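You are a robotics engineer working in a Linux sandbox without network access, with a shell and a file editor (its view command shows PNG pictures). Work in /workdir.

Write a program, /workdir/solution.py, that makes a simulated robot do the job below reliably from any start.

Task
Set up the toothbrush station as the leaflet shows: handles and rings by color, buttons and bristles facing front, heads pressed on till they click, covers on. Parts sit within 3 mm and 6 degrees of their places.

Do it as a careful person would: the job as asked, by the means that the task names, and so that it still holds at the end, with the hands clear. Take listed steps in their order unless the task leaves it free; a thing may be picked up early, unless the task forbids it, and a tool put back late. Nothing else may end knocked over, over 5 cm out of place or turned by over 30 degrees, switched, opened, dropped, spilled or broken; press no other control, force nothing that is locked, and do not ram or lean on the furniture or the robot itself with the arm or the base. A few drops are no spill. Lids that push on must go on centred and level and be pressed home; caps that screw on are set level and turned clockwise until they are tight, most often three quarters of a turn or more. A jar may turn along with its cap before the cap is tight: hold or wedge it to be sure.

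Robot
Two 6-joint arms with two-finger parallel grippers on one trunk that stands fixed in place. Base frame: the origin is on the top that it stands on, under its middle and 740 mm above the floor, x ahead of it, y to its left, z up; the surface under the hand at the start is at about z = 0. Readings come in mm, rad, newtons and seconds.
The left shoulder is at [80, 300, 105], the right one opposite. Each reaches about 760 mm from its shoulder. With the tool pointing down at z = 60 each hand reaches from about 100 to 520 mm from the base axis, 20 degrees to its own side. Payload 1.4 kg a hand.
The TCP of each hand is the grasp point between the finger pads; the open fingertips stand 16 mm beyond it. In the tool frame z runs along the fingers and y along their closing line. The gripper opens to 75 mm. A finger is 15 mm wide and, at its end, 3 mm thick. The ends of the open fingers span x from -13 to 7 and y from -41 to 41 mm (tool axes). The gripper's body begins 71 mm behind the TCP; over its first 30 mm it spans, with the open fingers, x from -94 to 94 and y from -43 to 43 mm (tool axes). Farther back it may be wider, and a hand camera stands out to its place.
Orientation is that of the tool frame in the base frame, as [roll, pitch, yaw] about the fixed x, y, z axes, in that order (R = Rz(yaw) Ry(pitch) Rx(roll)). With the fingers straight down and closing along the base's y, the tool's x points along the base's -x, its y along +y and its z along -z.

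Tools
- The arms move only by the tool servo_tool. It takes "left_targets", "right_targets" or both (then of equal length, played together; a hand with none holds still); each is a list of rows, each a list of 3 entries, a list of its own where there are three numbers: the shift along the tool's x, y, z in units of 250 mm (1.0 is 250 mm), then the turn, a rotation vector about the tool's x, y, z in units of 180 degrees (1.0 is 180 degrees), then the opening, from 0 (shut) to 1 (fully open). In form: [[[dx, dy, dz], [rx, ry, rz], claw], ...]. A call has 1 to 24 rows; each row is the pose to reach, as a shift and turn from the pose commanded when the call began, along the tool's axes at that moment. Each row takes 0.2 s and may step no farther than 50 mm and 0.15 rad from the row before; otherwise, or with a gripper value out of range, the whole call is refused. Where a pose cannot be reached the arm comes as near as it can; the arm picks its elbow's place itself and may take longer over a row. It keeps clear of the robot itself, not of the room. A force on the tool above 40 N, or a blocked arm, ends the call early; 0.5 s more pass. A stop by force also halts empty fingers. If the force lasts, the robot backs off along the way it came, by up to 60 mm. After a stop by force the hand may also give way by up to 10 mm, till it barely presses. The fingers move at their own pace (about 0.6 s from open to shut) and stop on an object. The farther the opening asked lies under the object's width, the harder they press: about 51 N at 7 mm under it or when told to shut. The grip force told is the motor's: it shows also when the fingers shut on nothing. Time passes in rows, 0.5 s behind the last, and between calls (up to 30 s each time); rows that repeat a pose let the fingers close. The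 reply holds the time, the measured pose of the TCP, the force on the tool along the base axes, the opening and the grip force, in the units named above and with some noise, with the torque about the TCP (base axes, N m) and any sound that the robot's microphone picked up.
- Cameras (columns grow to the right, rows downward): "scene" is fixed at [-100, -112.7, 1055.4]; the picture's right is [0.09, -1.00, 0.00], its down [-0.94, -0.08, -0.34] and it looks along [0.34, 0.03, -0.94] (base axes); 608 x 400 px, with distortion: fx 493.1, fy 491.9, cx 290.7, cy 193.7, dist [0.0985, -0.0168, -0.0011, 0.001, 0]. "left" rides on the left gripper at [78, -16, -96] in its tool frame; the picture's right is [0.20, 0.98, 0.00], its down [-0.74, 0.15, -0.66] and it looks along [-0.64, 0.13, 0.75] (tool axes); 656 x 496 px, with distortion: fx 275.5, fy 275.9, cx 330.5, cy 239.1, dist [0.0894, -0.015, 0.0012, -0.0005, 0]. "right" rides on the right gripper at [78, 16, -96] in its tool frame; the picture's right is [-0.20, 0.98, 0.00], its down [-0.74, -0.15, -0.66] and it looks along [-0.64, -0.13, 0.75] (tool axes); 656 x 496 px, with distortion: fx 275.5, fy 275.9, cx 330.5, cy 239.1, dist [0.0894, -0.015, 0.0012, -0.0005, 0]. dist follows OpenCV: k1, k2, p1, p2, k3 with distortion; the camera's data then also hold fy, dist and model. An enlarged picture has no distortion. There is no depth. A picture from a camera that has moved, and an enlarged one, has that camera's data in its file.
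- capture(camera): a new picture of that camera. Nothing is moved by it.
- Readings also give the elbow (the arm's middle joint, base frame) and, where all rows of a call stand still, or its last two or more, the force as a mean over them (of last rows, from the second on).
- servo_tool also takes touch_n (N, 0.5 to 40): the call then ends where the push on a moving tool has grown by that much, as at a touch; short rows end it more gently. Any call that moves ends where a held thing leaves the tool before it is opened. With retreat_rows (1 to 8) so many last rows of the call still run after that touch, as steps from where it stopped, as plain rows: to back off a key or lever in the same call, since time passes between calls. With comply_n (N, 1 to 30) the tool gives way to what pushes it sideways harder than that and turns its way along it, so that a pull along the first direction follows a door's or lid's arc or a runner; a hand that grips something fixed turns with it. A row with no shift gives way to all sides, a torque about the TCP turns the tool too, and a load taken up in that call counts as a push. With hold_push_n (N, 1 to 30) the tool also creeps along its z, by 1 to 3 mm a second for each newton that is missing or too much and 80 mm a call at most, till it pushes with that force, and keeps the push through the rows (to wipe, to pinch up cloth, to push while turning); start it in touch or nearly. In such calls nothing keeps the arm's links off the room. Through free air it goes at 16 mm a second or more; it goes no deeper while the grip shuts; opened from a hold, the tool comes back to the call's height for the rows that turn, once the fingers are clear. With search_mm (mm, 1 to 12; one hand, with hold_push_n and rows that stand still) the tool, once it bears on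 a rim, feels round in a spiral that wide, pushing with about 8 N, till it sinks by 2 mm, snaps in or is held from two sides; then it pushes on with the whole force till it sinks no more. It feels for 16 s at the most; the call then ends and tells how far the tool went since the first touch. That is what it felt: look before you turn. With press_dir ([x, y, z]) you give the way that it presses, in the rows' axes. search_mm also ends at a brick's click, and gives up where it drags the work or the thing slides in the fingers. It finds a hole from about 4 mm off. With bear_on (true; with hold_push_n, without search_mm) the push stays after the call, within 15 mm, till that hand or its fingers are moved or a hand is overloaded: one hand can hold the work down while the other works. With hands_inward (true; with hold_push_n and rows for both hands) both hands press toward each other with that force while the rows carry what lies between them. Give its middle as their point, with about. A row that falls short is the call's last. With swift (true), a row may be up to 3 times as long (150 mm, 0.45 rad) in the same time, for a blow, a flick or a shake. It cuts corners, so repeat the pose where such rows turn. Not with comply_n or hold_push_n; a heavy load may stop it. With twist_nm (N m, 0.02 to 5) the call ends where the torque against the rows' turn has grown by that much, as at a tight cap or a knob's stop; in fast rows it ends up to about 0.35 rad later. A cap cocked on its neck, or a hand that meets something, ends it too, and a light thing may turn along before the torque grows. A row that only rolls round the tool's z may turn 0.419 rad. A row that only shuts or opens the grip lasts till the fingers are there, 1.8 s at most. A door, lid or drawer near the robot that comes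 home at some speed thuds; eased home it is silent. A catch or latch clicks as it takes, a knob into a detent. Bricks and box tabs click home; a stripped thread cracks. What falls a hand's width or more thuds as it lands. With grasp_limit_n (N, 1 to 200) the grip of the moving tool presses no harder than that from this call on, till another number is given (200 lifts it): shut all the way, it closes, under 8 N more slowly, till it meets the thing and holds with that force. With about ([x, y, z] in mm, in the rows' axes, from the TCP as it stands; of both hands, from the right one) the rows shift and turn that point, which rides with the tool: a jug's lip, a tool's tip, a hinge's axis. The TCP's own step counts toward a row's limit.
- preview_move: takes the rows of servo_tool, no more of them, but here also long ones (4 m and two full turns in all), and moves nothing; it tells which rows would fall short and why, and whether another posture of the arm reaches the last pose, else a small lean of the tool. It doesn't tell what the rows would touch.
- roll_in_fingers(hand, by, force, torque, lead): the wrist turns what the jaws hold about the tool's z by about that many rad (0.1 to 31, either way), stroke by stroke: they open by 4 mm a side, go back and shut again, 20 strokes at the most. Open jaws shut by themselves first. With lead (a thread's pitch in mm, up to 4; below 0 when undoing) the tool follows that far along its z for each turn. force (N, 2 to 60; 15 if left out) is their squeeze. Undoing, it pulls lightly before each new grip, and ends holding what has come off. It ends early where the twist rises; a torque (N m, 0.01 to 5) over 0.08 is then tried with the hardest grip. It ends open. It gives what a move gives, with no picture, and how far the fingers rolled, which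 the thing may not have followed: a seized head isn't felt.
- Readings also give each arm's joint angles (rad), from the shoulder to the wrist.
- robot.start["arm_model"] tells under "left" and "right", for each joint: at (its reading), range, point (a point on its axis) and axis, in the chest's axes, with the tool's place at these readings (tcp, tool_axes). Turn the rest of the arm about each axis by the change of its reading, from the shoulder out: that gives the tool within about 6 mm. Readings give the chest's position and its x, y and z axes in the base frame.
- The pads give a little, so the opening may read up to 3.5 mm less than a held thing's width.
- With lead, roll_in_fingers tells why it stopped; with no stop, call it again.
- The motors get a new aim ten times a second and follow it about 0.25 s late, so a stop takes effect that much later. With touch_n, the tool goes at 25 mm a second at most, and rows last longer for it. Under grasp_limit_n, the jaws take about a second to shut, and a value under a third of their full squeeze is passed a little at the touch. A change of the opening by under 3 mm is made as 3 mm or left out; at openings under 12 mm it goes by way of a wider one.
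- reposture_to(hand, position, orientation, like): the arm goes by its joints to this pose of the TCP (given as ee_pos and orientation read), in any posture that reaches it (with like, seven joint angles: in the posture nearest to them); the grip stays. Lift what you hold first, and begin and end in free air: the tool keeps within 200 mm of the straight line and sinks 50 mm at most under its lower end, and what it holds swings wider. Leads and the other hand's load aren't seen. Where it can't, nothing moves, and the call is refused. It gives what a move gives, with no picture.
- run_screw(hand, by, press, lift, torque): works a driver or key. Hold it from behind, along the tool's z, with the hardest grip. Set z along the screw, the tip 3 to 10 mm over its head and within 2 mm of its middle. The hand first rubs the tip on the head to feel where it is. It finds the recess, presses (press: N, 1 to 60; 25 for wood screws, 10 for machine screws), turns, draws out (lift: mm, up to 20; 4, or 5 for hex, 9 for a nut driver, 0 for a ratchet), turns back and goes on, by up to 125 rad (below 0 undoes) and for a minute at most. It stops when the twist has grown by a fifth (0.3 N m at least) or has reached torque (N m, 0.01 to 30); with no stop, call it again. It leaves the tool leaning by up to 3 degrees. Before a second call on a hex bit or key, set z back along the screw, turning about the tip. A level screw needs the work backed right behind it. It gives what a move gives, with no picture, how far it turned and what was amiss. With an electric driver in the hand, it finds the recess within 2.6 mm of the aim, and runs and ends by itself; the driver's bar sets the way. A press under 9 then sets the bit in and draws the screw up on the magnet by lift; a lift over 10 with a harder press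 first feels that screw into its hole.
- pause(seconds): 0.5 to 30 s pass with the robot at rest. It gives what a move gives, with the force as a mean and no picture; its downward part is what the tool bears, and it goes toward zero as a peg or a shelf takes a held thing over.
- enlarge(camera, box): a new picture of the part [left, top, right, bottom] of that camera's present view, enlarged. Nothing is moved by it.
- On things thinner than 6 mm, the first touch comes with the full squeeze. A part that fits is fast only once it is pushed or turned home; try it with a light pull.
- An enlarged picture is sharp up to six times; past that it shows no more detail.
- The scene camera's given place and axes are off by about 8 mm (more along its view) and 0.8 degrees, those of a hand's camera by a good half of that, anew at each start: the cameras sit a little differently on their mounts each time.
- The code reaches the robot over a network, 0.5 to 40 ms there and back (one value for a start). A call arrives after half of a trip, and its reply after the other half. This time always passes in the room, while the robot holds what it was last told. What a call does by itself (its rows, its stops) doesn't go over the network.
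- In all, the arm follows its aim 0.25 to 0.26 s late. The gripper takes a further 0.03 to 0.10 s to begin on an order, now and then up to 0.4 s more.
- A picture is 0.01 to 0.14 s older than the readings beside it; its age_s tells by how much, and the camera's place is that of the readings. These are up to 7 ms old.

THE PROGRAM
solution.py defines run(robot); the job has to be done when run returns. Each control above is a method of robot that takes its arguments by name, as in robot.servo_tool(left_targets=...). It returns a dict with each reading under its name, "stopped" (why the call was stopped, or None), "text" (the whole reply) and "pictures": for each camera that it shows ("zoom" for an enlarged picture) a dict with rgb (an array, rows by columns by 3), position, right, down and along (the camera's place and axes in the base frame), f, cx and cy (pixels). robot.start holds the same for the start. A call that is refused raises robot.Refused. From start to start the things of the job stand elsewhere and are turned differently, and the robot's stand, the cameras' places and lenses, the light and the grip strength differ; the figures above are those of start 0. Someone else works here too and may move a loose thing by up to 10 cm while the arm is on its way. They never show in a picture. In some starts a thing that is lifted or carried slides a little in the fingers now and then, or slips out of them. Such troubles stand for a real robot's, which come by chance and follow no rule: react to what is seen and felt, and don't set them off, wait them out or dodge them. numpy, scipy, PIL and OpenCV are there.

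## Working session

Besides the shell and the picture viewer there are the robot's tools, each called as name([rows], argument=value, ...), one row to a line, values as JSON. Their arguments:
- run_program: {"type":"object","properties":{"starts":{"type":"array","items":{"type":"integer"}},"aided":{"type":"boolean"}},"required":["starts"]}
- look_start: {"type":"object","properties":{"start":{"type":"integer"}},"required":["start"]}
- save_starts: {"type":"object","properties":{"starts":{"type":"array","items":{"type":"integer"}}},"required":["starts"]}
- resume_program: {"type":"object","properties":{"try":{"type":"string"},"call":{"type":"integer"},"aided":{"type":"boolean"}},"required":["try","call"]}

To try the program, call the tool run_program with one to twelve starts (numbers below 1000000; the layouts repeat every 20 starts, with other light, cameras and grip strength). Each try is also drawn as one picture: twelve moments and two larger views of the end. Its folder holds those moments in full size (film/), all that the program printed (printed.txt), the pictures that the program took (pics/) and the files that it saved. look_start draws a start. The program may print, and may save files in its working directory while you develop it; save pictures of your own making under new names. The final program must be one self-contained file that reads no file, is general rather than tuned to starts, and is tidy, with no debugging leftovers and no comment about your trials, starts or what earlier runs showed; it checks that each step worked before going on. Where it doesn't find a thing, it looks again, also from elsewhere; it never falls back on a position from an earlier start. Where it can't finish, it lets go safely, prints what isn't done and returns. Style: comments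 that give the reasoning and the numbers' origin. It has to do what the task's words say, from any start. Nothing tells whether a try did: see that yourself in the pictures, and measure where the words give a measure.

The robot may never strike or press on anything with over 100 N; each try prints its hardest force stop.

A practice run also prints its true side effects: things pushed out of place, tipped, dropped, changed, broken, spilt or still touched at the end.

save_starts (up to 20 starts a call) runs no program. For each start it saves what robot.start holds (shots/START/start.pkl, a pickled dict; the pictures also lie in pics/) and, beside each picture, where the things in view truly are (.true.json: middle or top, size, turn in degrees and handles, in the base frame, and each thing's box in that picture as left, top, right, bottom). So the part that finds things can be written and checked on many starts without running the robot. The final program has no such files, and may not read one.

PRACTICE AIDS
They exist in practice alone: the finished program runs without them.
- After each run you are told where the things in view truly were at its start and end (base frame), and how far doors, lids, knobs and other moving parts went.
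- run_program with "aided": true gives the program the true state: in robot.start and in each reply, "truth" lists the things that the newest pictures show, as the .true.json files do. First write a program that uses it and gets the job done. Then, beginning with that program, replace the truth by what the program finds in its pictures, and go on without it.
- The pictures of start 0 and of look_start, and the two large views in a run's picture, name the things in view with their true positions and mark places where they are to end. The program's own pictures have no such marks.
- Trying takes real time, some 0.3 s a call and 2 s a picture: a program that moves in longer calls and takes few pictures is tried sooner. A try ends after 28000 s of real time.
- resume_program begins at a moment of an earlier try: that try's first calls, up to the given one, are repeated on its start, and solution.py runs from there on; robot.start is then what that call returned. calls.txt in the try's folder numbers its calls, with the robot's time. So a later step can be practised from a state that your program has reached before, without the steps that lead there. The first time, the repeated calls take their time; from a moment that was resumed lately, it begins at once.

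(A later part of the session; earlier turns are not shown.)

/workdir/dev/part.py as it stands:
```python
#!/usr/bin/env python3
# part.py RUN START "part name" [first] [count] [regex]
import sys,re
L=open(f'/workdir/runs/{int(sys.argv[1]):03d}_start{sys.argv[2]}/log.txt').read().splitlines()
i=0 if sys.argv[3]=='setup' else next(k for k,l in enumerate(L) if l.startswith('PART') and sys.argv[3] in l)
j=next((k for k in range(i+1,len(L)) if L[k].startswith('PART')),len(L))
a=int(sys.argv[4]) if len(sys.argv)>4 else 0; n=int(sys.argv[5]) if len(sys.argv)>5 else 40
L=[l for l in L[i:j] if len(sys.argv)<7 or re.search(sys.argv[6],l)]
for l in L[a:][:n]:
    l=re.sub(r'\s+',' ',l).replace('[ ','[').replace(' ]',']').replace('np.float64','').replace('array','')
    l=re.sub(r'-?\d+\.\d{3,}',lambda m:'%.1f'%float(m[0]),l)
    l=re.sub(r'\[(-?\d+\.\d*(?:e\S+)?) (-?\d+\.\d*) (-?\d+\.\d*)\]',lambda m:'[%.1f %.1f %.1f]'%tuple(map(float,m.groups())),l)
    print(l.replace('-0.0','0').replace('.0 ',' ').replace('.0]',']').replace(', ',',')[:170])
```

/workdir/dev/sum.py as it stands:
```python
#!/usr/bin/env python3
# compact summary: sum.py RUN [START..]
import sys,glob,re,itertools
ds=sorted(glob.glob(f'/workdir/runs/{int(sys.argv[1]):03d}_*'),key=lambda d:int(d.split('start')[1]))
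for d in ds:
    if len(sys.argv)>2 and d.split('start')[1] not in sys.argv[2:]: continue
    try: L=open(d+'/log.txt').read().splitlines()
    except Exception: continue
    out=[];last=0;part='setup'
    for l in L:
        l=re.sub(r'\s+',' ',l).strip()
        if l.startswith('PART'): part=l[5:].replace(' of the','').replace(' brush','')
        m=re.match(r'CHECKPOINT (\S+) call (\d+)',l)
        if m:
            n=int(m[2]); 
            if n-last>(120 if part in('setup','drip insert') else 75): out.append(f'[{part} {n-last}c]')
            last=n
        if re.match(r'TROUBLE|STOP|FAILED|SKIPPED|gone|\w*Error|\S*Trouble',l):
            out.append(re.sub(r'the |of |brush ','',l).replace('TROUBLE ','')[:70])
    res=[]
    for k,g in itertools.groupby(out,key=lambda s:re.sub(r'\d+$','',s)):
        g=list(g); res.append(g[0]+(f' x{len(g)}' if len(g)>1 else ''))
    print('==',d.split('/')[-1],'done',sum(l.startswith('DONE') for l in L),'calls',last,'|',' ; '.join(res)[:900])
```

run_program(starts=[1,2,3,4,5,6,7,8,10,11,12,13], aided=true)

```text
start 1: the program ran to its end; ended at 1314 s after 1071 calls; force stops 0; side effects: none; picture: runs/029_start1/film.png
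truly, at the start (base frame, mm): toothbrush station middle [275.0, -80.0, 18.0], turned -16.0 degrees; drip insert middle [235.0, -459.0, 12.0], turned -82.0 degrees; rinsing tumbler middle [320.0, -529.0, 40.0], turned 113.0 degrees; travel toothpaste middle [320.0, -376.0, 47.0], turned -82.0 degrees; floss pot middle [309.0, -437.0, 21.0], turned 26.0 degrees; blue brush handle middle [403.0, 160.0, 74.0], turned -90.0 degrees; blue name ring middle [282.0, 220.0, 9.0], turned -90.0 degrees; bristle cover middle [212.0, 283.0, 19.0], turned 11.0 degrees; pink brush handle middle [403.0, 280.0, 74.0], turned -90.0 degrees; pink name ring middle [276.0, 107.0, 9.0], turned -73.0 degrees; bristle cover middle [225.0, 220.0, 19.0], turned -90.0 degrees; green brush handle middle [403.0, 100.0, 74.0], turned -90.0 degrees; green name ring middle [282.0, 280.0, 9.0], turned -90.0 degrees; bristle cover middle [225.0, 160.0, 19.0], turned -90.0 degrees; orange brush handle middle [403.0, 220.0, 74.0], turned -90.0 degrees; orange name ring middle [288.0, 175.0, 9.0], turned 151.0 degrees
truly, at the end (base frame, mm): toothbrush station middle [213.0, -20.0, 18.0], turned 178.0 degrees; drip insert middle [214.0, 9.0, 20.0], turned 178.0 degrees; rinsing tumbler middle [269.0, 6.0, 52.0], turned 153.0 degrees; travel toothpaste middle [207.0, 9.0, 59.0], turned 179.0 degrees; floss pot middle [153.0, 11.0, 33.0], turned 23.0 degrees; blue brush handle middle [308.0, -62.0, 82.0], turned 177.0 degrees; blue name ring middle [309.0, -62.0, 129.0], turned -147.0 degrees; bristle cover middle [117.0, -52.0, 188.0], turned 178.0 degrees; pink brush handle middle [244.0, -59.0, 82.0], turned 178.0 degrees; pink name ring middle [244.0, -59.0, 129.0], turned -131.0 degrees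; bristle cover middle [180.0, -55.0, 188.0], turned 176.0 degrees; green brush handle middle [180.0, -57.0, 82.0], turned 177.0 degrees; green name ring middle [179.0, -58.0, 129.0], turned 162.0 degrees; bristle cover middle [309.0, -58.0, 188.0], turned 178.0 degrees; orange brush handle middle [117.0, -55.0, 82.0], turned 177.0 degrees; orange name ring middle [117.0, -54.0, 129.0], turned 82.0 degrees
The station is set up.

start 2: the program ran to its end; ended at 1009 s after 889 calls; force stops 0; side effects: none; picture: runs/029_start2/film.png
truly, at the start (base frame, mm): toothbrush station middle [303.0, -217.0, 18.0], turned -91.0 degrees; drip insert middle [236.0, -555.0, 12.0], turned -82.0 degrees; rinsing tumbler middle [341.0, -608.0, 40.0], turned -82.0 degrees; travel toothpaste middle [323.0, -473.0, 47.0], turned -82.0 degrees; floss pot middle [332.0, -538.0, 21.0], turned -82.0 degrees; blue brush handle middle [401.0, 65.0, 74.0], turned -88.0 degrees; blue name ring middle [279.0, 122.0, 9.0], turned -88.0 degrees; bristle cover middle [220.0, 180.0, 19.0], turned -88.0 degrees; pink brush handle middle [398.0, 185.0, 74.0], turned -88.0 degrees; pink name ring middle [282.0, 2.0, 9.0], turned -88.0 degrees; bristle cover middle [206.0, 128.0, 19.0], turned 37.0 degrees; green brush handle middle [403.0, 5.0, 74.0], turned -88.0 degrees; green name ring middle [266.0, 164.0, 9.0], turned 104.0 degrees; bristle cover middle [223.0, 80.0, 19.0], turned -124.0 degrees; orange brush handle middle [400.0, 125.0, 74.0], turned -88.0 degrees; orange name ring middle [280.0, 62.0, 9.0], turned -88.0 degrees
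truly, at the end (base frame, mm): toothbrush station middle [227.0, -111.0, 18.0], turned 179.0 degrees; drip insert middle [236.0, -555.0, 12.0], turned -82.0 degrees; rinsing tumbler middle [341.0, -608.0, 40.0], turned -82.0 degrees; travel toothpaste middle [323.0, -473.0, 47.0], turned -82.0 degrees; floss pot middle [332.0, -538.0, 21.0], turned -82.0 degrees; blue brush handle middle [322.0, -150.0, 82.0], turned 178.0 degrees; blue name ring middle [321.0, -150.0, 129.0], turned -111.0 degrees; bristle cover middle [196.0, -146.0, 188.0], turned 178.0 degrees; pink brush handle middle [259.0, -150.0, 82.0], turned 177.0 degrees; pink name ring middle [260.0, -150.0, 129.0], turned -134.0 degrees; bristle cover middle [209.0, 126.0, 19.0], turned 36.0 degrees; green brush handle middle [195.0, -149.0, 82.0], turned 178.0 degrees; green name ring middle [195.0, -148.0, 129.0], turned 20.0 degrees; bristle cover middle [258.0, -147.0, 188.0], turned 180.0 degrees; orange brush handle middle [130.0, -148.0, 82.0], turned 179.0 degrees; orange name ring middle [130.0, -149.0, 129.0], turned -134.0 degrees
Stopped: the place of the cover of the blue brush is out of reach.
Not done: cover of the blue brush, drip insert, tumbler, toothpaste, floss.

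start 3: the program ran to its end; ended at 818 s after 725 calls; force stops 1, the hardest at 40 N; side effects: none; picture: runs/029_start3/film.png
truly, at the start (base frame, mm): toothbrush station middle [292.0, -64.0, 18.0], turned 164.0 degrees; drip insert middle [232.0, -452.0, 12.0], turned -95.0 degrees; rinsing tumbler middle [323.0, -526.0, 40.0], turned -95.0 degrees; travel toothpaste middle [335.0, -391.0, 47.0], turned -95.0 degrees; floss pot middle [329.0, -457.0, 21.0], turned -95.0 degrees; blue brush handle middle [403.0, 160.0, 74.0], turned -90.0 degrees; blue name ring middle [282.0, 220.0, 9.0], turned -90.0 degrees; bristle cover middle [227.0, 295.0, 19.0], turned -26.0 degrees; pink brush handle middle [403.0, 280.0, 74.0], turned -90.0 degrees; pink name ring middle [282.0, 100.0, 9.0], turned -90.0 degrees; bristle cover middle [244.0, 213.0, 19.0], turned 129.0 degrees; green brush handle middle [403.0, 100.0, 74.0], turned -90.0 degrees; green name ring middle [270.0, 291.0, 9.0], turned 34.0 degrees; bristle cover middle [225.0, 160.0, 19.0], turned -90.0 degrees; orange brush handle middle [403.0, 220.0, 74.0], turned -90.0 degrees; orange name ring middle [282.0, 160.0, 9.0], turned -90.0 degrees
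truly, at the end (base frame, mm): toothbrush station middle [209.0, -22.0, 18.0], turned -179.0 degrees; drip insert middle [232.0, -452.0, 12.0], turned -95.0 degrees; rinsing tumbler middle [323.0, -526.0, 40.0], turned -95.0 degrees; travel toothpaste middle [335.0, -391.0, 47.0], turned -95.0 degrees; floss pot middle [329.0, -457.0, 21.0], turned -95.0 degrees; blue brush handle middle [305.0, -59.0, 82.0], turned 180.0 degrees; blue name ring middle [306.0, -59.0, 129.0], turned 156.0 degrees; bristle cover middle [239.0, 296.0, 19.0], turned -15.0 degrees; pink brush handle middle [241.0, -60.0, 82.0], turned 180.0 degrees; pink name ring middle [241.0, -60.0, 129.0], turned -151.0 degrees; bristle cover middle [242.0, -56.0, 188.0], turned 2.0 degrees; green brush handle middle [178.0, -61.0, 82.0], turned 179.0 degrees; green name ring middle [178.0, -61.0, 129.0], turned -136.0 degrees; bristle cover middle [304.0, -55.0, 188.0], turned -179.0 degrees; orange brush handle middle [113.0, -61.0, 82.0], turned -179.0 degrees; orange name ring middle [113.0, -61.0, 129.0], turned -149.0 degrees
Stopped: the cover of the orange brush can't be gripped where it stands.
Not done: cover of the orange brush, drip insert, tumbler, toothpaste, floss.

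start 4: the program ran to its end; ended at 1779 s after 1531 calls; force stops 0; side effects: none; picture: runs/029_start4/film.png
truly, at the start (base frame, mm): toothbrush station middle [282.0, -116.0, 18.0], turned -120.0 degrees; drip insert middle [231.0, -459.0, 12.0], turned -86.0 degrees; rinsing tumbler middle [332.0, -518.0, 40.0], turned -86.0 degrees; travel toothpaste middle [322.0, -382.0, 47.0], turned -86.0 degrees; floss pot middle [327.0, -448.0, 21.0], turned -86.0 degrees; blue brush handle middle [403.0, 160.0, 74.0], turned -90.0 degrees; blue name ring middle [282.0, 220.0, 9.0], turned -90.0 degrees; bristle cover middle [225.0, 280.0, 19.0], turned -90.0 degrees; pink brush handle middle [403.0, 280.0, 74.0], turned -90.0 degrees; pink name ring middle [282.0, 100.0, 9.0], turned -90.0 degrees; bristle cover middle [225.0, 220.0, 19.0], turned -90.0 degrees; green brush handle middle [403.0, 100.0, 74.0], turned -90.0 degrees; green name ring middle [270.0, 282.0, 9.0], turned 138.0 degrees; bristle cover middle [225.0, 160.0, 19.0], turned -90.0 degrees; orange brush handle middle [403.0, 220.0, 74.0], turned -90.0 degrees; orange name ring middle [282.0, 160.0, 9.0], turned -90.0 degrees
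truly, at the end (base frame, mm): toothbrush station middle [216.0, -17.0, 18.0], turned 180.0 degrees; drip insert middle [217.0, 11.0, 20.0], turned 180.0 degrees; rinsing tumbler middle [271.0, 10.0, 52.0], turned -27.0 degrees; travel toothpaste middle [210.0, 11.0, 59.0], turned 180.0 degrees; floss pot middle [157.0, 10.0, 33.0], turned -48.0 degrees; blue brush handle middle [311.0, -55.0, 82.0], turned 178.0 degrees; blue name ring middle [311.0, -55.0, 129.0], turned 156.0 degrees; bristle cover middle [120.0, -51.0, 188.0], turned 179.0 degrees; pink brush handle middle [247.0, -55.0, 82.0], turned 179.0 degrees; pink name ring middle [248.0, -55.0, 129.0], turned -143.0 degrees; bristle cover middle [184.0, -51.0, 188.0], turned 178.0 degrees; green brush handle middle [184.0, -55.0, 82.0], turned 179.0 degrees; green name ring middle [184.0, -55.0, 129.0], turned 13.0 degrees; bristle cover middle [312.0, -51.0, 188.0], turned 178.0 degrees; orange brush handle middle [120.0, -55.0, 82.0], turned 85.0 degrees; orange name ring middle [120.0, -55.0, 129.0], turned -147.0 degrees
The station is set up.

start 5: the program ran to its end; ended at 1077 s after 913 calls; force stops 0; side effects: none; picture: runs/029_start5/film.png
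truly, at the start (base frame, mm): toothbrush station middle [306.0, -85.0, 18.0], turned 103.0 degrees; drip insert middle [239.0, -412.0, 12.0], turned -105.0 degrees; rinsing tumbler middle [294.0, -491.0, 40.0], turned 62.0 degrees; travel toothpaste middle [351.0, -370.0, 47.0], turned -105.0 degrees; floss pot middle [334.0, -434.0, 21.0], turned -105.0 degrees; blue brush handle middle [403.0, 210.0, 74.0], turned -90.0 degrees; blue name ring middle [282.0, 270.0, 9.0], turned -90.0 degrees; bristle cover middle [225.0, 330.0, 19.0], turned -90.0 degrees; pink brush handle middle [403.0, 330.0, 74.0], turned -90.0 degrees; pink name ring middle [290.0, 159.0, 9.0], turned -128.0 degrees; bristle cover middle [225.0, 270.0, 19.0], turned -90.0 degrees; green brush handle middle [403.0, 150.0, 74.0], turned -90.0 degrees; green name ring middle [282.0, 330.0, 9.0], turned -90.0 degrees; bristle cover middle [225.0, 210.0, 19.0], turned -90.0 degrees; orange brush handle middle [403.0, 270.0, 74.0], turned -90.0 degrees; orange name ring middle [282.0, 210.0, 9.0], turned -90.0 degrees
truly, at the end (base frame, mm): toothbrush station middle [218.0, 32.0, 18.0], turned 179.0 degrees; drip insert middle [239.0, -412.0, 12.0], turned -105.0 degrees; rinsing tumbler middle [294.0, -491.0, 40.0], turned 62.0 degrees; travel toothpaste middle [351.0, -370.0, 47.0], turned -105.0 degrees; floss pot middle [334.0, -434.0, 21.0], turned -105.0 degrees; blue brush handle middle [313.0, -8.0, 82.0], turned 179.0 degrees; blue name ring middle [313.0, -7.0, 129.0], turned 161.0 degrees; bristle cover middle [122.0, 0.0, 188.0], turned 179.0 degrees; pink brush handle middle [249.0, -7.0, 82.0], turned 179.0 degrees; pink name ring middle [250.0, -7.0, 129.0], turned 162.0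 degrees; bristle cover middle [186.0, -3.0, 188.0], turned 179.0 degrees; green brush handle middle [185.0, -5.0, 82.0], turned 177.0 degrees; green name ring middle [185.0, -5.0, 129.0], turned 162.0 degrees; bristle cover middle [312.0, -5.0, 188.0], turned 179.0 degrees; orange brush handle middle [121.0, -4.0, 82.0], turned 179.0 degrees; orange name ring middle [121.0, -3.0, 129.0], turned -143.0 degrees
Stopped: the right arm finds no clear way.
Couldn't clear the right hand: the right arm finds no clear way.
Not done: drip insert, tumbler, toothpaste, floss.

start 6: the program ran to its end; ended at 1129 s after 844 calls; force stops 0; side effects: none; picture: runs/029_start6/film.png
truly, at the start (base frame, mm): toothbrush station middle [277.0, -86.0, 18.0], turned -78.0 degrees; drip insert middle [236.0, -399.0, 12.0], turned -93.0 degrees; rinsing tumbler middle [330.0, -469.0, 40.0], turned -93.0 degrees; travel toothpaste middle [336.0, -333.0, 47.0], turned -93.0 degrees; floss pot middle [333.0, -399.0, 21.0], turned -93.0 degrees; blue brush handle middle [403.0, 210.0, 74.0], turned -90.0 degrees; blue name ring middle [282.0, 270.0, 9.0], turned -90.0 degrees; bristle cover middle [225.0, 330.0, 19.0], turned -90.0 degrees; pink brush handle middle [403.0, 330.0, 74.0], turned -90.0 degrees; pink name ring middle [282.0, 150.0, 9.0], turned -90.0 degrees; bristle cover middle [225.0, 270.0, 19.0], turned -90.0 degrees; green brush handle middle [403.0, 150.0, 74.0], turned -90.0 degrees; green name ring middle [270.0, 340.0, 9.0], turned 147.0 degrees; bristle cover middle [211.0, 195.0, 19.0], turned -116.0 degrees; orange brush handle middle [403.0, 270.0, 74.0], turned -90.0 degrees; orange name ring middle [282.0, 210.0, 9.0],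 turned -90.0 degrees
truly, at the end (base frame, mm): toothbrush station middle [220.0, 30.0, 18.0], turned 177.0 degrees; drip insert middle [222.0, 58.0, 20.0], turned 177.0 degrees; rinsing tumbler middle [262.0, -118.0, 36.0], turned -13.0 degrees; travel toothpaste middle [336.0, -333.0, 47.0], turned -93.0 degrees; floss pot middle [333.0, -399.0, 21.0], turned -93.0 degrees; blue brush handle middle [313.0, -13.0, 82.0], turned -174.0 degrees; blue name ring middle [313.0, -12.0, 129.0], turned 157.0 degrees; bristle cover middle [250.0, -6.0, 188.0], turned 166.0 degrees; pink brush handle middle [249.0, -9.0, 82.0], turned 166.0 degrees; pink name ring middle [249.0, -9.0, 129.0], turned -148.0 degrees; bristle cover middle [185.0, -2.0, 188.0], turned 177.0 degrees; green brush handle middle [186.0, -6.0, 82.0], turned 177.0 degrees; green name ring middle [186.0, -5.0, 129.0], turned -29.0 degrees; bristle cover middle [121.0, 1.0, 188.0], turned 179.0 degrees; orange brush handle middle [121.0, -3.0, 82.0], turned -180.0 degrees; orange name ring middle [121.0, -3.0, 129.0], turned -153.0 degrees
Stopped: the left arm was stopped on its way: out of reach.
Not done: tumbler, toothpaste, floss.

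start 7: the program ran to its end; ended at 1001 s after 775 calls; force stops 0; side effects: tb cover is still touched; picture: runs/029_start7/film.png
truly, at the start (base frame, mm): toothbrush station middle [267.0, -64.0, 18.0], turned -175.0 degrees; drip insert middle [233.0, -441.0, 12.0], turned -90.0 degrees; rinsing tumbler middle [330.0, -507.0, 40.0], turned -90.0 degrees; travel toothpaste middle [331.0, -371.0, 47.0], turned -90.0 degrees; floss pot middle [330.0, -437.0, 21.0], turned -90.0 degrees; blue brush handle middle [403.0, 160.0, 74.0], turned -90.0 degrees; blue name ring middle [282.0, 220.0, 9.0], turned -90.0 degrees; bristle cover middle [218.0, 298.0, 19.0], turned 98.0 degrees; pink brush handle middle [403.0, 280.0, 74.0], turned -90.0 degrees; pink name ring middle [282.0, 100.0, 9.0], turned -90.0 degrees; bristle cover middle [225.0, 220.0, 19.0], turned -90.0 degrees; green brush handle middle [403.0, 100.0, 74.0], turned -90.0 degrees; green name ring middle [282.0, 280.0, 9.0], turned -90.0 degrees; bristle cover middle [216.0, 145.0, 19.0], turned 100.0 degrees; orange brush handle middle [403.0, 220.0, 74.0], turned -90.0 degrees; orange name ring middle [282.0, 160.0, 9.0], turned -90.0 degrees
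truly, at the end (base frame, mm): toothbrush station middle [219.0, -21.0, 29.0], turned 177.0 degrees; drip insert middle [255.0, -166.0, 8.0], turned -32.0 degrees; rinsing tumbler middle [330.0, -507.0, 40.0], turned -90.0 degrees; travel toothpaste middle [331.0, -371.0, 47.0], turned -90.0 degrees; floss pot middle [330.0, -437.0, 21.0], turned -90.0 degrees; blue brush handle middle [306.0, -82.0, 88.0], turned -176.0 degrees; blue name ring middle [301.0, -96.0, 132.0], turned 158.0 degrees; bristle cover middle [121.0, -88.0, 189.0], turned -4.0 degrees; pink brush handle middle [247.0, -74.0, 85.0], turned 168.0 degrees; pink name ring middle [246.0, -85.0, 130.0], turned -148.0 degrees; bristle cover middle [245.0, -94.0, 190.0], turned 174.0 degrees; green brush handle middle [185.0, -70.0, 85.0], turned 176.0 degrees; green name ring middle [184.0, -82.0, 130.0], turned 177.0 degrees; bristle cover middle [291.0, -113.0, 190.0], turned -6.0 degrees; orange brush handle middle [121.0, -67.0, 85.0], turned 177.0 degrees; orange name ring middle [120.0, -78.0, 130.0], turned -157.0 degrees
Stopped: the left arm was stopped on its way: out of reach.
Couldn't clear the left hand: the left arm was stopped on its way: out of reach.
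Not done: drip insert, tumbler, toothpaste, floss.

start 8: the program ran to its end; ended at 1554 s after 1319 calls; force stops 0; side effects: none; picture: runs/029_start8/film.png
truly, at the start (base frame, mm): toothbrush station middle [293.0, -147.0, 18.0], turned -76.0 degrees; drip insert middle [239.0, -423.0, 12.0], turned -94.0 degrees; rinsing tumbler middle [332.0, -495.0, 40.0], turned -94.0 degrees; travel toothpaste middle [340.0, -359.0, 47.0], turned -94.0 degrees; floss pot middle [336.0, -425.0, 21.0], turned -94.0 degrees; blue brush handle middle [403.0, 160.0, 74.0], turned -90.0 degrees; blue name ring middle [282.0, 220.0, 9.0], turned -90.0 degrees; bristle cover middle [225.0, 280.0, 19.0], turned -90.0 degrees; pink brush handle middle [403.0, 280.0, 74.0], turned -90.0 degrees; pink name ring middle [282.0, 100.0, 9.0], turned -90.0 degrees; bristle cover middle [225.0, 220.0, 19.0], turned -90.0 degrees; green brush handle middle [403.0, 100.0, 74.0], turned -90.0 degrees; green name ring middle [274.0, 298.0, 9.0], turned -157.0 degrees; bristle cover middle [225.0, 160.0, 19.0], turned -90.0 degrees; orange brush handle middle [403.0, 220.0, 74.0], turned -90.0 degrees; orange name ring middle [269.0, 174.0, 9.0], turned -172.0 degrees
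truly, at the end (base frame, mm): toothbrush station middle [216.0, -71.0, 18.0], turned 157.0 degrees; drip insert middle [239.0, -423.0, 12.0], turned -94.0 degrees; rinsing tumbler middle [332.0, -495.0, 40.0], turned -94.0 degrees; travel toothpaste middle [340.0, -359.0, 47.0], turned -94.0 degrees; floss pot middle [336.0, -425.0, 21.0], turned -94.0 degrees; blue brush handle middle [290.0, -144.0, 82.0], turned 166.0 degrees; bristle cover middle [283.0, 127.0, 15.0], turned -26.0 degrees; pink brush handle middle [231.0, -119.0, 82.0], turned 166.0 degrees; pink name ring middle [230.0, -119.0, 129.0], turned -56.0 degrees; bristle cover middle [298.0, -59.0, 22.0], turned -115.0 degrees; green brush handle middle [173.0, -94.0, 82.0], turned 151.0 degrees; green name ring middle [380.0, 176.0, 9.0], turned -107.0 degrees; bristle cover middle [257.0, 84.0, 14.0], turned -82.0 degrees; orange brush handle middle [114.0, -69.0, 82.0], turned 158.0 degrees; orange name ring middle [114.0, -68.0, 129.0], turned 98.0 degrees; bristle cover middle [259.0, 40.0, 14.0], turned -86.0 degrees
Stopped: the green ring isn't where it was.
Not done: green ring, head of the blue brush, head of the pink brush, head of the green brush, head of the orange brush, cover of the blue brush, cover of the pink brush, cover of the green brush, cover of the orange brush, drip insert, tumbler, toothpaste, floss.

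start 10: the program ran to its end; ended at 1658 s after 1364 calls; force stops 0; side effects: none; picture: runs/029_start10/film.png
truly, at the start (base frame, mm): toothbrush station middle [275.0, -107.0, 18.0], turned 153.0 degrees; drip insert middle [245.0, -436.0, 12.0], turned 97.0 degrees; rinsing tumbler middle [334.0, -502.0, 40.0], turned -89.0 degrees; travel toothpaste middle [331.0, -366.0, 47.0], turned -89.0 degrees; floss pot middle [332.0, -432.0, 21.0], turned -89.0 degrees; blue brush handle middle [401.0, 169.0, 74.0], turned -90.0 degrees; blue name ring middle [280.0, 228.0, 9.0], turned -90.0 degrees; bristle cover middle [223.0, 288.0, 19.0], turned -90.0 degrees; pink brush handle middle [401.0, 289.0, 74.0], turned -90.0 degrees; pink name ring middle [271.0, 118.0, 9.0], turned -81.0 degrees; bristle cover middle [223.0, 228.0, 19.0], turned -90.0 degrees; green brush handle middle [401.0, 109.0, 74.0], turned -90.0 degrees; green name ring middle [280.0, 288.0, 9.0], turned -90.0 degrees; bristle cover middle [223.0, 168.0, 19.0], turned -90.0 degrees; orange brush handle middle [401.0, 229.0, 74.0], turned -90.0 degrees; orange name ring middle [280.0, 168.0, 9.0], turned -90.0 degrees
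truly, at the end (base frame, mm): toothbrush station middle [206.0, -16.0, 18.0], turned -176.0 degrees; drip insert middle [203.0, 14.0, 20.0], turned -176.0 degrees; rinsing tumbler middle [258.0, 18.0, 52.0], turned -35.0 degrees; travel toothpaste middle [196.0, 13.0, 59.0], turned 8.0 degrees; floss pot middle [143.0, 9.0, 33.0], turned -89.0 degrees; blue brush handle middle [304.0, -48.0, 82.0], turned -179.0 degrees; blue name ring middle [304.0, -47.0, 129.0], turned 156.0 degrees; bristle cover middle [113.0, -56.0, 188.0], turned -177.0 degrees; pink brush handle middle [240.0, -52.0, 82.0], turned -176.0 degrees; pink name ring middle [240.0, -52.0, 129.0], turned -136.0 degrees; bristle cover middle [178.0, -52.0, 188.0], turned -176.0 degrees; green brush handle middle [177.0, -56.0, 82.0], turned -176.0 degrees; green name ring middle [177.0, -56.0, 129.0], turned 166.0 degrees; bristle cover middle [303.0, -43.0, 188.0], turned -177.0 degrees; orange brush handle middle [113.0, -61.0, 82.0], turned -177.0 degrees; orange name ring middle [113.0, -61.0, 129.0], turned -146.0 degrees
The station is set up.

start 11: the program ran to its end; ended at 1444 s after 1237 calls; force stops 0; side effects: none; picture: runs/029_start11/film.png
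truly, at the start (base frame, mm): toothbrush station middle [213.0, -154.0, 18.0], turned -90.0 degrees; drip insert middle [189.0, -454.0, 12.0], turned -87.0 degrees; rinsing tumbler middle [265.0, -531.0, 40.0], turned 21.0 degrees; travel toothpaste middle [281.0, -378.0, 47.0], turned -87.0 degrees; floss pot middle [285.0, -444.0, 21.0], turned -87.0 degrees; blue brush handle middle [353.0, 160.0, 74.0], turned -90.0 degrees; blue name ring middle [231.0, 236.0, 9.0], turned -3.0 degrees; bristle cover middle [175.0, 280.0, 19.0], turned -90.0 degrees; pink brush handle middle [353.0, 280.0, 74.0], turned -90.0 degrees; pink name ring middle [232.0, 100.0, 9.0], turned -90.0 degrees; bristle cover middle [175.0, 220.0, 19.0], turned -90.0 degrees; green brush handle middle [353.0, 100.0, 74.0], turned -90.0 degrees; green name ring middle [234.0, 294.0, 9.0], turned -134.0 degrees; bristle cover middle [175.0, 160.0, 19.0], turned -90.0 degrees; orange brush handle middle [353.0, 220.0, 74.0], turned -90.0 degrees; orange name ring middle [220.0, 172.0, 9.0], turned 105.0 degrees
truly, at the end (base frame, mm): toothbrush station middle [229.0, -23.0, 18.0], turned -180.0 degrees; drip insert middle [189.0, -454.0, 12.0], turned -87.0 degrees; rinsing tumbler middle [265.0, -531.0, 40.0], turned 21.0 degrees; travel toothpaste middle [281.0, -378.0, 47.0], turned -87.0 degrees; floss pot middle [285.0, -444.0, 21.0], turned -87.0 degrees; bristle cover middle [185.0, 279.0, 19.0], turned -91.0 degrees; bristle cover middle [184.0, 219.0, 19.0], turned -91.0 degrees; green brush handle middle [197.0, -61.0, 82.0], turned 179.0 degrees; green name ring middle [196.0, -61.0, 129.0], turned 57.0 degrees; bristle cover middle [183.0, 159.0, 19.0], turned -91.0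 degrees; orange brush handle middle [133.0, -61.0, 82.0], turned -100.0 degrees; orange name ring middle [132.0, -61.0, 129.0], turned 85.0 degrees; bristle cover middle [197.0, 109.0, 19.0], turned -67.0 degrees; sonic brush head middle [294.0, 237.0, 11.0], turned -130.0 degrees; gray sundries tray middle [239.0, -451.0, 7.0], turned -87.0 degrees; gray brush tray middle [274.0, 188.0, 12.0], turned -91.0 degrees
Stopped: the head of the orange brush can't be found.
Not done: head of the orange brush, cover of the blue brush, cover of the pink brush, cover of the green brush, cover of the orange brush, drip insert, tumbler, toothpaste, floss.

start 12: the program ran to its end; ended at 1284 s after 1067 calls; force stops 0; side effects: none; picture: runs/029_start12/film.png
truly, at the start (base frame, mm): toothbrush station middle [274.0, -131.0, 18.0], turned -101.0 degrees; drip insert middle [240.0, -430.0, 12.0], turned -90.0 degrees; rinsing tumbler middle [337.0, -496.0, 40.0], turned -90.0 degrees; travel toothpaste middle [337.0, -360.0, 47.0], turned -90.0 degrees; floss pot middle [335.0, -565.0, 17.0], turned -56.0 degrees; blue brush handle middle [403.0, 160.0, 74.0], turned -90.0 degrees; blue name ring middle [282.0, 220.0, 9.0], turned -90.0 degrees; bristle cover middle [225.0, 280.0, 19.0], turned -90.0 degrees; pink brush handle middle [403.0, 280.0, 74.0], turned -90.0 degrees; pink name ring middle [282.0, 100.0, 9.0], turned -90.0 degrees; bristle cover middle [225.0, 220.0, 19.0], turned -90.0 degrees; green brush handle middle [403.0, 100.0, 74.0], turned -90.0 degrees; green name ring middle [282.0, 280.0, 9.0], turned -90.0 degrees; bristle cover middle [225.0, 160.0, 19.0], turned -90.0 degrees; orange brush handle middle [403.0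, 220.0, 74.0], turned -90.0 degrees; orange name ring middle [282.0, 160.0, 9.0], turned -90.0 degrees
truly, at the end (base frame, mm): toothbrush station middle [215.0, -19.0, 18.0], turned 179.0 degrees; drip insert middle [260.0, -165.0, 8.0], turned -29.0 degrees; rinsing tumbler middle [337.0, -496.0, 40.0], turned -90.0 degrees; travel toothpaste middle [337.0, -360.0, 47.0], turned -90.0 degrees; floss pot middle [335.0, -565.0, 17.0], turned -56.0 degrees; blue brush handle middle [311.0, -57.0, 82.0], turned -174.0 degrees; blue name ring middle [311.0, -57.0, 129.0], turned 146.0 degrees; bristle cover middle [120.0, -53.0, 188.0], turned -173.0 degrees; pink brush handle middle [247.0, -57.0, 82.0], turned 172.0 degrees; pink name ring middle [247.0, -57.0, 129.0], turned -141.0 degrees; bristle cover middle [182.0, -53.0, 188.0], turned -176.0 degrees; green brush handle middle [183.0, -57.0, 82.0], turned 178.0 degrees; green name ring middle [182.0, -57.0, 129.0], turned 158.0 degrees; bristle cover middle [312.0, -55.0, 189.0], turned 173.0 degrees; orange brush handle middle [120.0, -56.0, 82.0], turned -174.0 degrees; orange name ring middle [120.0, -57.0, 129.0], turned -139.0 degrees
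Stopped: the left arm was stopped on its way: out of reach.
Not done: drip insert, tumbler, toothpaste, floss.

start 13: the program ran to its end; ended at 1576 s after 1216 calls; force stops 0; side effects: none; picture: runs/029_start13/film.png
truly, at the start (base frame, mm): toothbrush station middle [198.0, -27.0, 18.0], turned -76.0 degrees; drip insert middle [183.0, -363.0, 12.0], turned -83.0 degrees; rinsing tumbler middle [287.0, -417.0, 40.0], turned -83.0 degrees; floss pot middle [278.0, -347.0, 21.0], turned -83.0 degrees; blue brush handle middle [353.0, 260.0, 74.0], turned -90.0 degrees; blue name ring middle [232.0, 320.0, 9.0], turned -90.0 degrees; bristle cover middle [175.0, 380.0, 19.0], turned -90.0 degrees; pink brush handle middle [353.0, 380.0, 74.0], turned -90.0 degrees; pink name ring middle [232.0, 200.0, 9.0], turned -90.0 degrees; bristle cover middle [175.0, 320.0, 19.0], turned -90.0 degrees; green brush handle middle [353.0, 200.0, 74.0], turned -90.0 degrees; green name ring middle [223.0, 371.0, 9.0], turned -138.0 degrees; bristle cover middle [175.0, 260.0, 19.0], turned -90.0 degrees; orange brush handle middle [353.0, 320.0, 74.0], turned -90.0 degrees; orange name ring middle [232.0, 260.0, 9.0], turned -90.0 degrees; bristle cover middle [175.0, 200.0, 19.0], turned -90.0 degrees
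truly, at the end (base frame, mm): toothbrush station middle [211.0, 77.0, 18.0], turned -179.0 degrees; drip insert middle [210.0, 106.0, 20.0], turned -179.0 degrees; rinsing tumbler middle [266.0, 106.0, 52.0], turned -86.0 degrees; travel toothpaste middle [204.0, 105.0, 59.0], turned 179.0 degrees; floss pot middle [295.0, -48.0, 17.0], turned 0.0 degrees; blue brush handle middle [307.0, 40.0, 82.0], turned -172.0 degrees; blue name ring middle [307.0, 40.0, 129.0], turned -140.0 degrees; bristle cover middle [242.0, 44.0, 188.0], turned -180.0 degrees; pink brush handle middle [243.0, 40.0, 82.0], turned 180.0 degrees; pink name ring middle [243.0, 40.0, 129.0], turned 161.0 degrees; bristle cover middle [116.0, 42.0, 188.0], turned -179.0 degrees; green brush handle middle [179.0, 39.0, 82.0], turned -178.0 degrees; green name ring middle [180.0, 40.0, 129.0], turned 55.0 degrees; bristle cover middle [179.0, 44.0, 188.0], turned -169.0 degrees; orange brush handle middle [116.0, 39.0, 82.0], turned 179.0 degrees; orange name ring middle [115.0, 39.0, 129.0], turned 136.0 degrees
Stopped: the left arm was stopped on its way: out of reach.
Not done: floss.
```

```bash
cd /workdir; python3 dev/sum.py 29
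```

```text
== 029_start1 done 20 calls 1070 | head pink isn't where it was 475 x2 ; station can't be found 647
== 029_start2 done 15 calls 887 | [setup 128c] ; pink handle doesn't go onto its place 208 ; [pink handle 106c] ; gone ['head blue brush'] 356 ; gone ['head pink brush'] 402 ; head green isn't where it was 645 x2 ; [head green 76c] ; place cover blue is out reach 751 x4 ; FAILED cover blue place cover blue is out reach ; right arm can't reach [ 139. -217. 260.] 796 ; place cover blue is out reach 887 x4 ; FAILED cover blue place cover blue is out reach ; place cover blue is out reach 887 x4 ; FAILED cover blue place cover blue is out reach
== 029_start3 done 15 calls 723 | gone ['head green brush'] 288 ; cover orange can't be gripped where it stands 684 ; STOP call 691 left stopped in row 4 (left hand): force on tool passed  ; cover orange isn't where it was 693 ; cover orange can't be gripped where it stands 696 x2 ; FAILED cover orange cover orange can't be gripped where it stands ; cover orange can't be gripped where it stands 702 x4 ; FAILED cover orange cover orange can't be gripped where it stands ; cover orange can't be gripped where it stands 714 x4 ; FAILED cover orange cover orange can't be gripped where it stands
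== 029_start4 done 20 calls 1530 | [blue ring 80c] ; gone ['head blue brush'] 339 ; [cover green 92c] ; tumbler doesn't go onto its place 1042 x4 ; FAILED tumbler tumbler doesn't go onto its place ; [tumbler 453c]
== 029_start5 done 16 calls 913 | blue handle doesn't go onto its place 169 ; [blue handle 115c] ; right arm finds no clear way 511 x4 ; FAILED head blue right arm finds no clear way ; cover orange can't be reached from this side 858 ; right arm finds no clear way 913 x4 ; FAILED drip insert right arm finds no clear way ; right arm finds no clear way 913 x4 ; FAILED drip insert right arm finds no clear way ; right arm finds no clear way 913 x4 ; FAILED drip insert right arm finds no clear way
== 029_start6 done 17 calls 842 | cover pink isn't where it was 553 ; right arm finds no clear way 708 ; drip insert slipped out fingers 709 ; right arm finds no clear way 723 ; STOP call 820 left out reach [324.59 -19.05 143.84] [0.2 2.8 1.6] ; left arm was stopped on its way: out reach 820 ; STOP call 822 left out reach [310.52 -48.88 253.58] [ 0.7 -0.6 1.3] ; left arm was stopped on its way: out reach 822 ; STOP call 824 left out reach [310.54 -48.82 253.24] [0.9 0.1 1.2] ; left arm was stopped on its way: out reach 824 ; STOP call 826 left out reach [310.35 -49.06 252.8 ] [1.4 0.4 1.9] ; left arm was stopped on its way: out reach 826 ; FAILED tumbler left arm was stopped on its way: out reach ; STOP call 828 left out reach [310.17 -49. 252.54] [ 1.5 -0.9 2.1] ; left arm was stopped on its way: out reach 828 ; STOP call 830 left out reach [310.14 -48.95 252.11] [-0.3 -0.5 1.6] ; left arm was stopped on its way: out re
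== 029_start7 done 16 calls 772 | head blue isn't where it was 387 ; head orange isn't where it was 503 ; STOP call 750 left out reach [335. -53.58 131.87] [-1.6 8.6 -0.1] ; left arm was stopped on its way: out reach 750 ; STOP call 752 left out reach [334.81 -54.34 132.4 ] [-1.6 8.9 0.4] ; left arm was stopped on its way: out reach 752 ; STOP call 754 left out reach [335.05 -54.96 132.69] [-0.9 8.9 1.7] ; left arm was stopped on its way: out reach 754 ; STOP call 756 left out reach [335.28 -54.98 132.83] [-1.2 7.3 1.3] ; left arm was stopped on its way: out reach 756 ; FAILED drip insert left arm was stopped on its way: out reach ; STOP call 758 left out reach [335.47 -55.26 133.14] [-1.7 8.4 0.8] ; left arm was stopped on its way: out reach 758 ; STOP call 760 left out reach [335.62 -55.72 133.33] [-1.6 6.6 1.7] ; left arm was stopped on its way: out reach 760 ; STOP call 762 left out reach [335.68 -56.07 133.57] [-1. 
== 029_start8 done 7 calls 1318 | [setup 154c] ; blue ring doesn't go onto its place 507 ; blue ring isn't where it was 520 ; blue ring can't be found 541 x2 ; FAILED blue ring blue ring can't be found ; [blue ring 271c] ; green ring can't be gripped where it stands 618 ; fingers missed green ring 632 ; gone ['head green brush'] 637 ; fingers missed green ring 649 x2 ; FAILED green ring fingers missed green ring ; gone ['head blue brush'] 663 ; blue ring doesn't go onto its place 922 x2 ; [blue ring 391c] ; fingers missed green ring 1105 ; green ring slipped out fingers 1122 ; green ring can't be found 1154 x2 ; FAILED green ring green ring can't be found ; [green ring 95c] ; green ring can't be found 1219 x3 ; green ring isn't where it was 1318 ; FAILED green ring green ring isn't where it was ; [green ring 131c]
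== 029_start10 done 20 calls 1363 | [setup 130c] ; orange handle doesn't go onto its place 447 ; [orange handle 253c] ; station can't be found 1181 x3 ; [toothpaste 143c]
== 029_start11 done 11 calls 1234 | [setup 131c] ; blue handle doesn't go onto its place 224 ; [blue handle 171c] ; gone ['head orange brush'] 494 ; green ring isn't where it was 498 ; head orange doesn't go onto its place 905 ; head orange isn't where it was 917 ; head orange can't be found 949 x2 ; FAILED head orange head orange can't be found ; [head orange 278c] ; head orange can't be found 1016 x4 ; FAILED head orange head orange can't be found ; [head orange 127c] ; head orange can't be found 1140 x4 ; FAILED head orange head orange can't be found ; [head orange 124c]
== 029_start12 done 16 calls 1065 | [setup 136c] ; gone ['head orange brush'] 427 ; [cover blue 78c] ; cover orange doesn't go onto its place 966 ; [cover orange 245c] ; STOP call 1043 left out reach [333.9 -67.97 136.32] [-0.6 9.9 3.5] ; left arm was stopped on its way: out reach 1043 ; STOP call 1045 left out reach [333.95 -68.66 136.25] [-0.8 8.8 2.7] ; left arm was stopped on its way: out reach 1045 ; STOP call 1047 left out reach [333.5 -69.35 136.27] [-0.9 9.3 3.2] ; left arm was stopped on its way: out reach 1047 ; STOP call 1049 left out reach [333.3 -69.92 136.11] [-1.2 8.1 3.9] ; left arm was stopped on its way: out reach 1049 ; FAILED drip insert left arm was stopped on its way: out reach ; STOP call 1051 left out reach [333.4 -70.27 136.11] [-0.3 8.5 3.7] ; left arm was stopped on its way: out reach 1051 ; STOP call 1053 left out reach [333.37 -70.65 136.12] [-0.3 9.1 3.9] ; left arm was stopped on its way: out
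== 029_start13 done 19 calls 1214 | [setup 122c] ; head blue isn't where it was 413 ; cover blue isn't where it was 571 ; cover blue doesn't go onto its place 741 ; [cover blue 215c] ; cover pink isn't where it was 783 ; STOP call 793 left out reach [188.87 379.05 43.51] [-0.6 -0.6 1.5] ; STOP call 795 left out reach [189.05 378.75 43.24] [0.2 0.5 0.4] ; STOP call 797 left out reach [189.31 378.55 43.31] [0.5 0.3 0.8] ; STOP call 902 left out reach [188.46 319.34 59.01] [ 0.7 0.4 -0.7] ; STOP call 905 left out reach [188.44 319.34 59.01] [-0.2 -0.3 -0.4] ; STOP call 907 left out reach [188.44 319.34 59.01] [ 0.3 -0.1 0.5] ; STOP call 909 left out reach [188.35 319.33 58.95] [ 0.7 -0.2 0.4] ; STOP call 911 left out reach [188.37 319.34 58.95] [ 0.6 -0.1 0. ] ; fingers missed cover orange 914 ; STOP call 990 left out reach [225.68 7.97 259.48] [ 0.4 -0.9 0.4] ; left arm was stopped on its way: out reach 990 ; STOP call 992 l
```

```bash
cd /workdir; ls runs/029_start6 | tr '\n' ' '; echo; for s in "6 820" "7 750" "12 1043" "13 990" "13 793"; do set -- $s; grep -E "^ *$2[ :.]" runs/029_start$1/calls.txt | cut -c1-700; done; sed -n 818,822p runs/029_start6/calls.txt | cut -c1-300
```

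```text
calls.txt film film.png log.txt looks p0.ckpt p1.ckpt p10.ckpt p11.ckpt p12.ckpt p13.ckpt p14.ckpt p15.ckpt p16.ckpt p17f.ckpt p2.ckpt p3.ckpt p4.ckpt p5.ckpt p6.ckpt p7.ckpt p8.ckpt p9.ckpt pics printed.txt setup.ckpt solution.py 
820 1094.7 s reposture_to
750 915.8 s servo_tool
1043 1192.2 s servo_tool
990 1170.8 s reposture_to
793 923.2 s reposture_to
818 1090.7 s servo_tool
819 1094.0 s servo_tool
820 1094.7 s reposture_to
821 1098.3 s servo_tool
822 1100.3 s servo_tool
```

```bash
cd /workdir; for s in "6 tumbler" "7 drip" "12 drip" "13 floss"; do set -- $s; echo == $s; python3 dev/part.py 29 $1 $2 0 22 'restage|plan|STOP|TROUBLE|gripped|post' | head -8; done; python3 dev/part.py 29 13 "cover of the orange" 0 30 'restage|plan|STOP|TROUBLE|gripped|post'
```

```text
== 6 tumbler
 restage right tumbler 7.5 ((90.0),(34.0)) [259 -118.1 0] -45.0
 gripped 47.3 [0.2 0.2 0] ((-33.6),(34.1)) 65.8
 plan 3.58 ((90.0),(38.0)) ((-92.1),(37.8))
 STOP call 820 left out of reach [324.6 -19.1 143.8] [0.2 2.8 1.6]
 TROUBLE the left arm was stopped on its way: out of reach 820
 plan 3.33 ((90.0),(38.0)) ((-92.1),(37.8))
 STOP call 822 left out of reach [310.5 -48.9 253.6] [0.7 -0.6 1.3]
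 TROUBLE the left arm was stopped on its way: out of reach 822
== 7 drip
 restage right drip insert 2.3 ((90.0),(22.0)) [259 -160 0] -30.0
 gripped 20.6 [-0.7 0.1 0.3] ((1.1),(22.1)) 39.6
 restage left drip insert 4.3 ((0),(30.0)) [501 104 0] -90.0
 STOP call 750 left out of reach [335 -53.6 131.9] [-1.6 8.6 -0.1]
 TROUBLE the left arm was stopped on its way: out of reach 750
 restage left drip insert 3.3 ((0),(30.0)) [501 104 0] -90.0
 STOP call 752 left out of reach [334.8 -54.3 132.4] [-1.6 8.9 0.4]
 TROUBLE the left arm was stopped on its way: out of reach 752
== 12 drip
 restage right drip insert 2.4 ((90.0),(22.0)) [259 -169.2 0] -30.0
 gripped 20.5 [-0.3 0.8 0.1] ((-0.9),(22.2)) 39.6
 restage left drip insert 4.2 ((0),(30.0)) [303 182.8 4] -90.0
 STOP call 1043 left out of reach [333.9 -68 136.3] [-0.6 9.9 3.5]
 TROUBLE the left arm was stopped on its way: out of reach 1043
 restage left drip insert 3.2 ((0),(30.0)) [303 182.8 4] -90.0
 STOP call 1045 left out of reach [333.9 -68.7 136.2] [-0.8 8.8 2.7]
 TROUBLE the left arm was stopped on its way: out of reach 1045
== 13 floss
 restage right floss 6.6 ((90.0),(38.0)) [303 -56.8 0] -45.0
 gripped 36.8 [-0.3 0.1 -1.2] ((-34.8),(38.1)) 56
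 plan 2.76 ((90.0),(38.0)) ((-89.5),(38.2))
 STOP call 1192 left out of reach [335.1 45.8 127.2] [0 3.3 0.9]
 TROUBLE the left arm was stopped on its way: out of reach 1192
 plan 1.8 ((90.0),(34.0)) ((-89.5),(34.2))
 STOP call 1194 left out of reach [345.7 -11 161.3] [1 2.1 1.5]
 TROUBLE the left arm was stopped on its way: out of reach 1194
 restage left cover of the orange brush 3.8 ((90.0),(-14.0)) [325 229.8 4] -90.0
 STOP call 902 left out of reach [188.5 319.3 59] [0.7 0.4 -0.7]
 STOP call 905 left out of reach [188.4 319.3 59] [-0.2 -0.3 -0.4]
 STOP call 907 left out of reach [188.4 319.3 59] [0.3 -0.1 0.5]
 STOP call 909 left out of reach [188.3 319.3 59] [0.7 -0.2 0.4]
 STOP call 911 left out of reach [188.4 319.3 59] [0.6 -0.1 0]
 gripped 0 [1.6 -0.5 -23.9] ((0.1),(-14.1)) 34
 TROUBLE the fingers missed the cover of the orange brush 914
 restage left cover of the orange brush 2 ((90.0),(-22.0)) [303 229.8 4] -150.0
 gripped 19 [0.3 -0.2 0] ((-0.1),(-21.6)) 30.0
 plan 3.43 ((90.0),(34.0)) ((-90.2),(33.2))
 gripped 19 [-1.1 -0.4 0.2] ((-59.3),(34.0)) 38
 post 677 (1.57,([75.51,-72.68,278.69]),((54.9),(56.0)))
CHECKPOINT p15 call 969 clock None {'servo_tool': (542,2043),'capture': (62,86),'enlarge': (357,394),'reposture_to': (8,7)} cpu 141
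```

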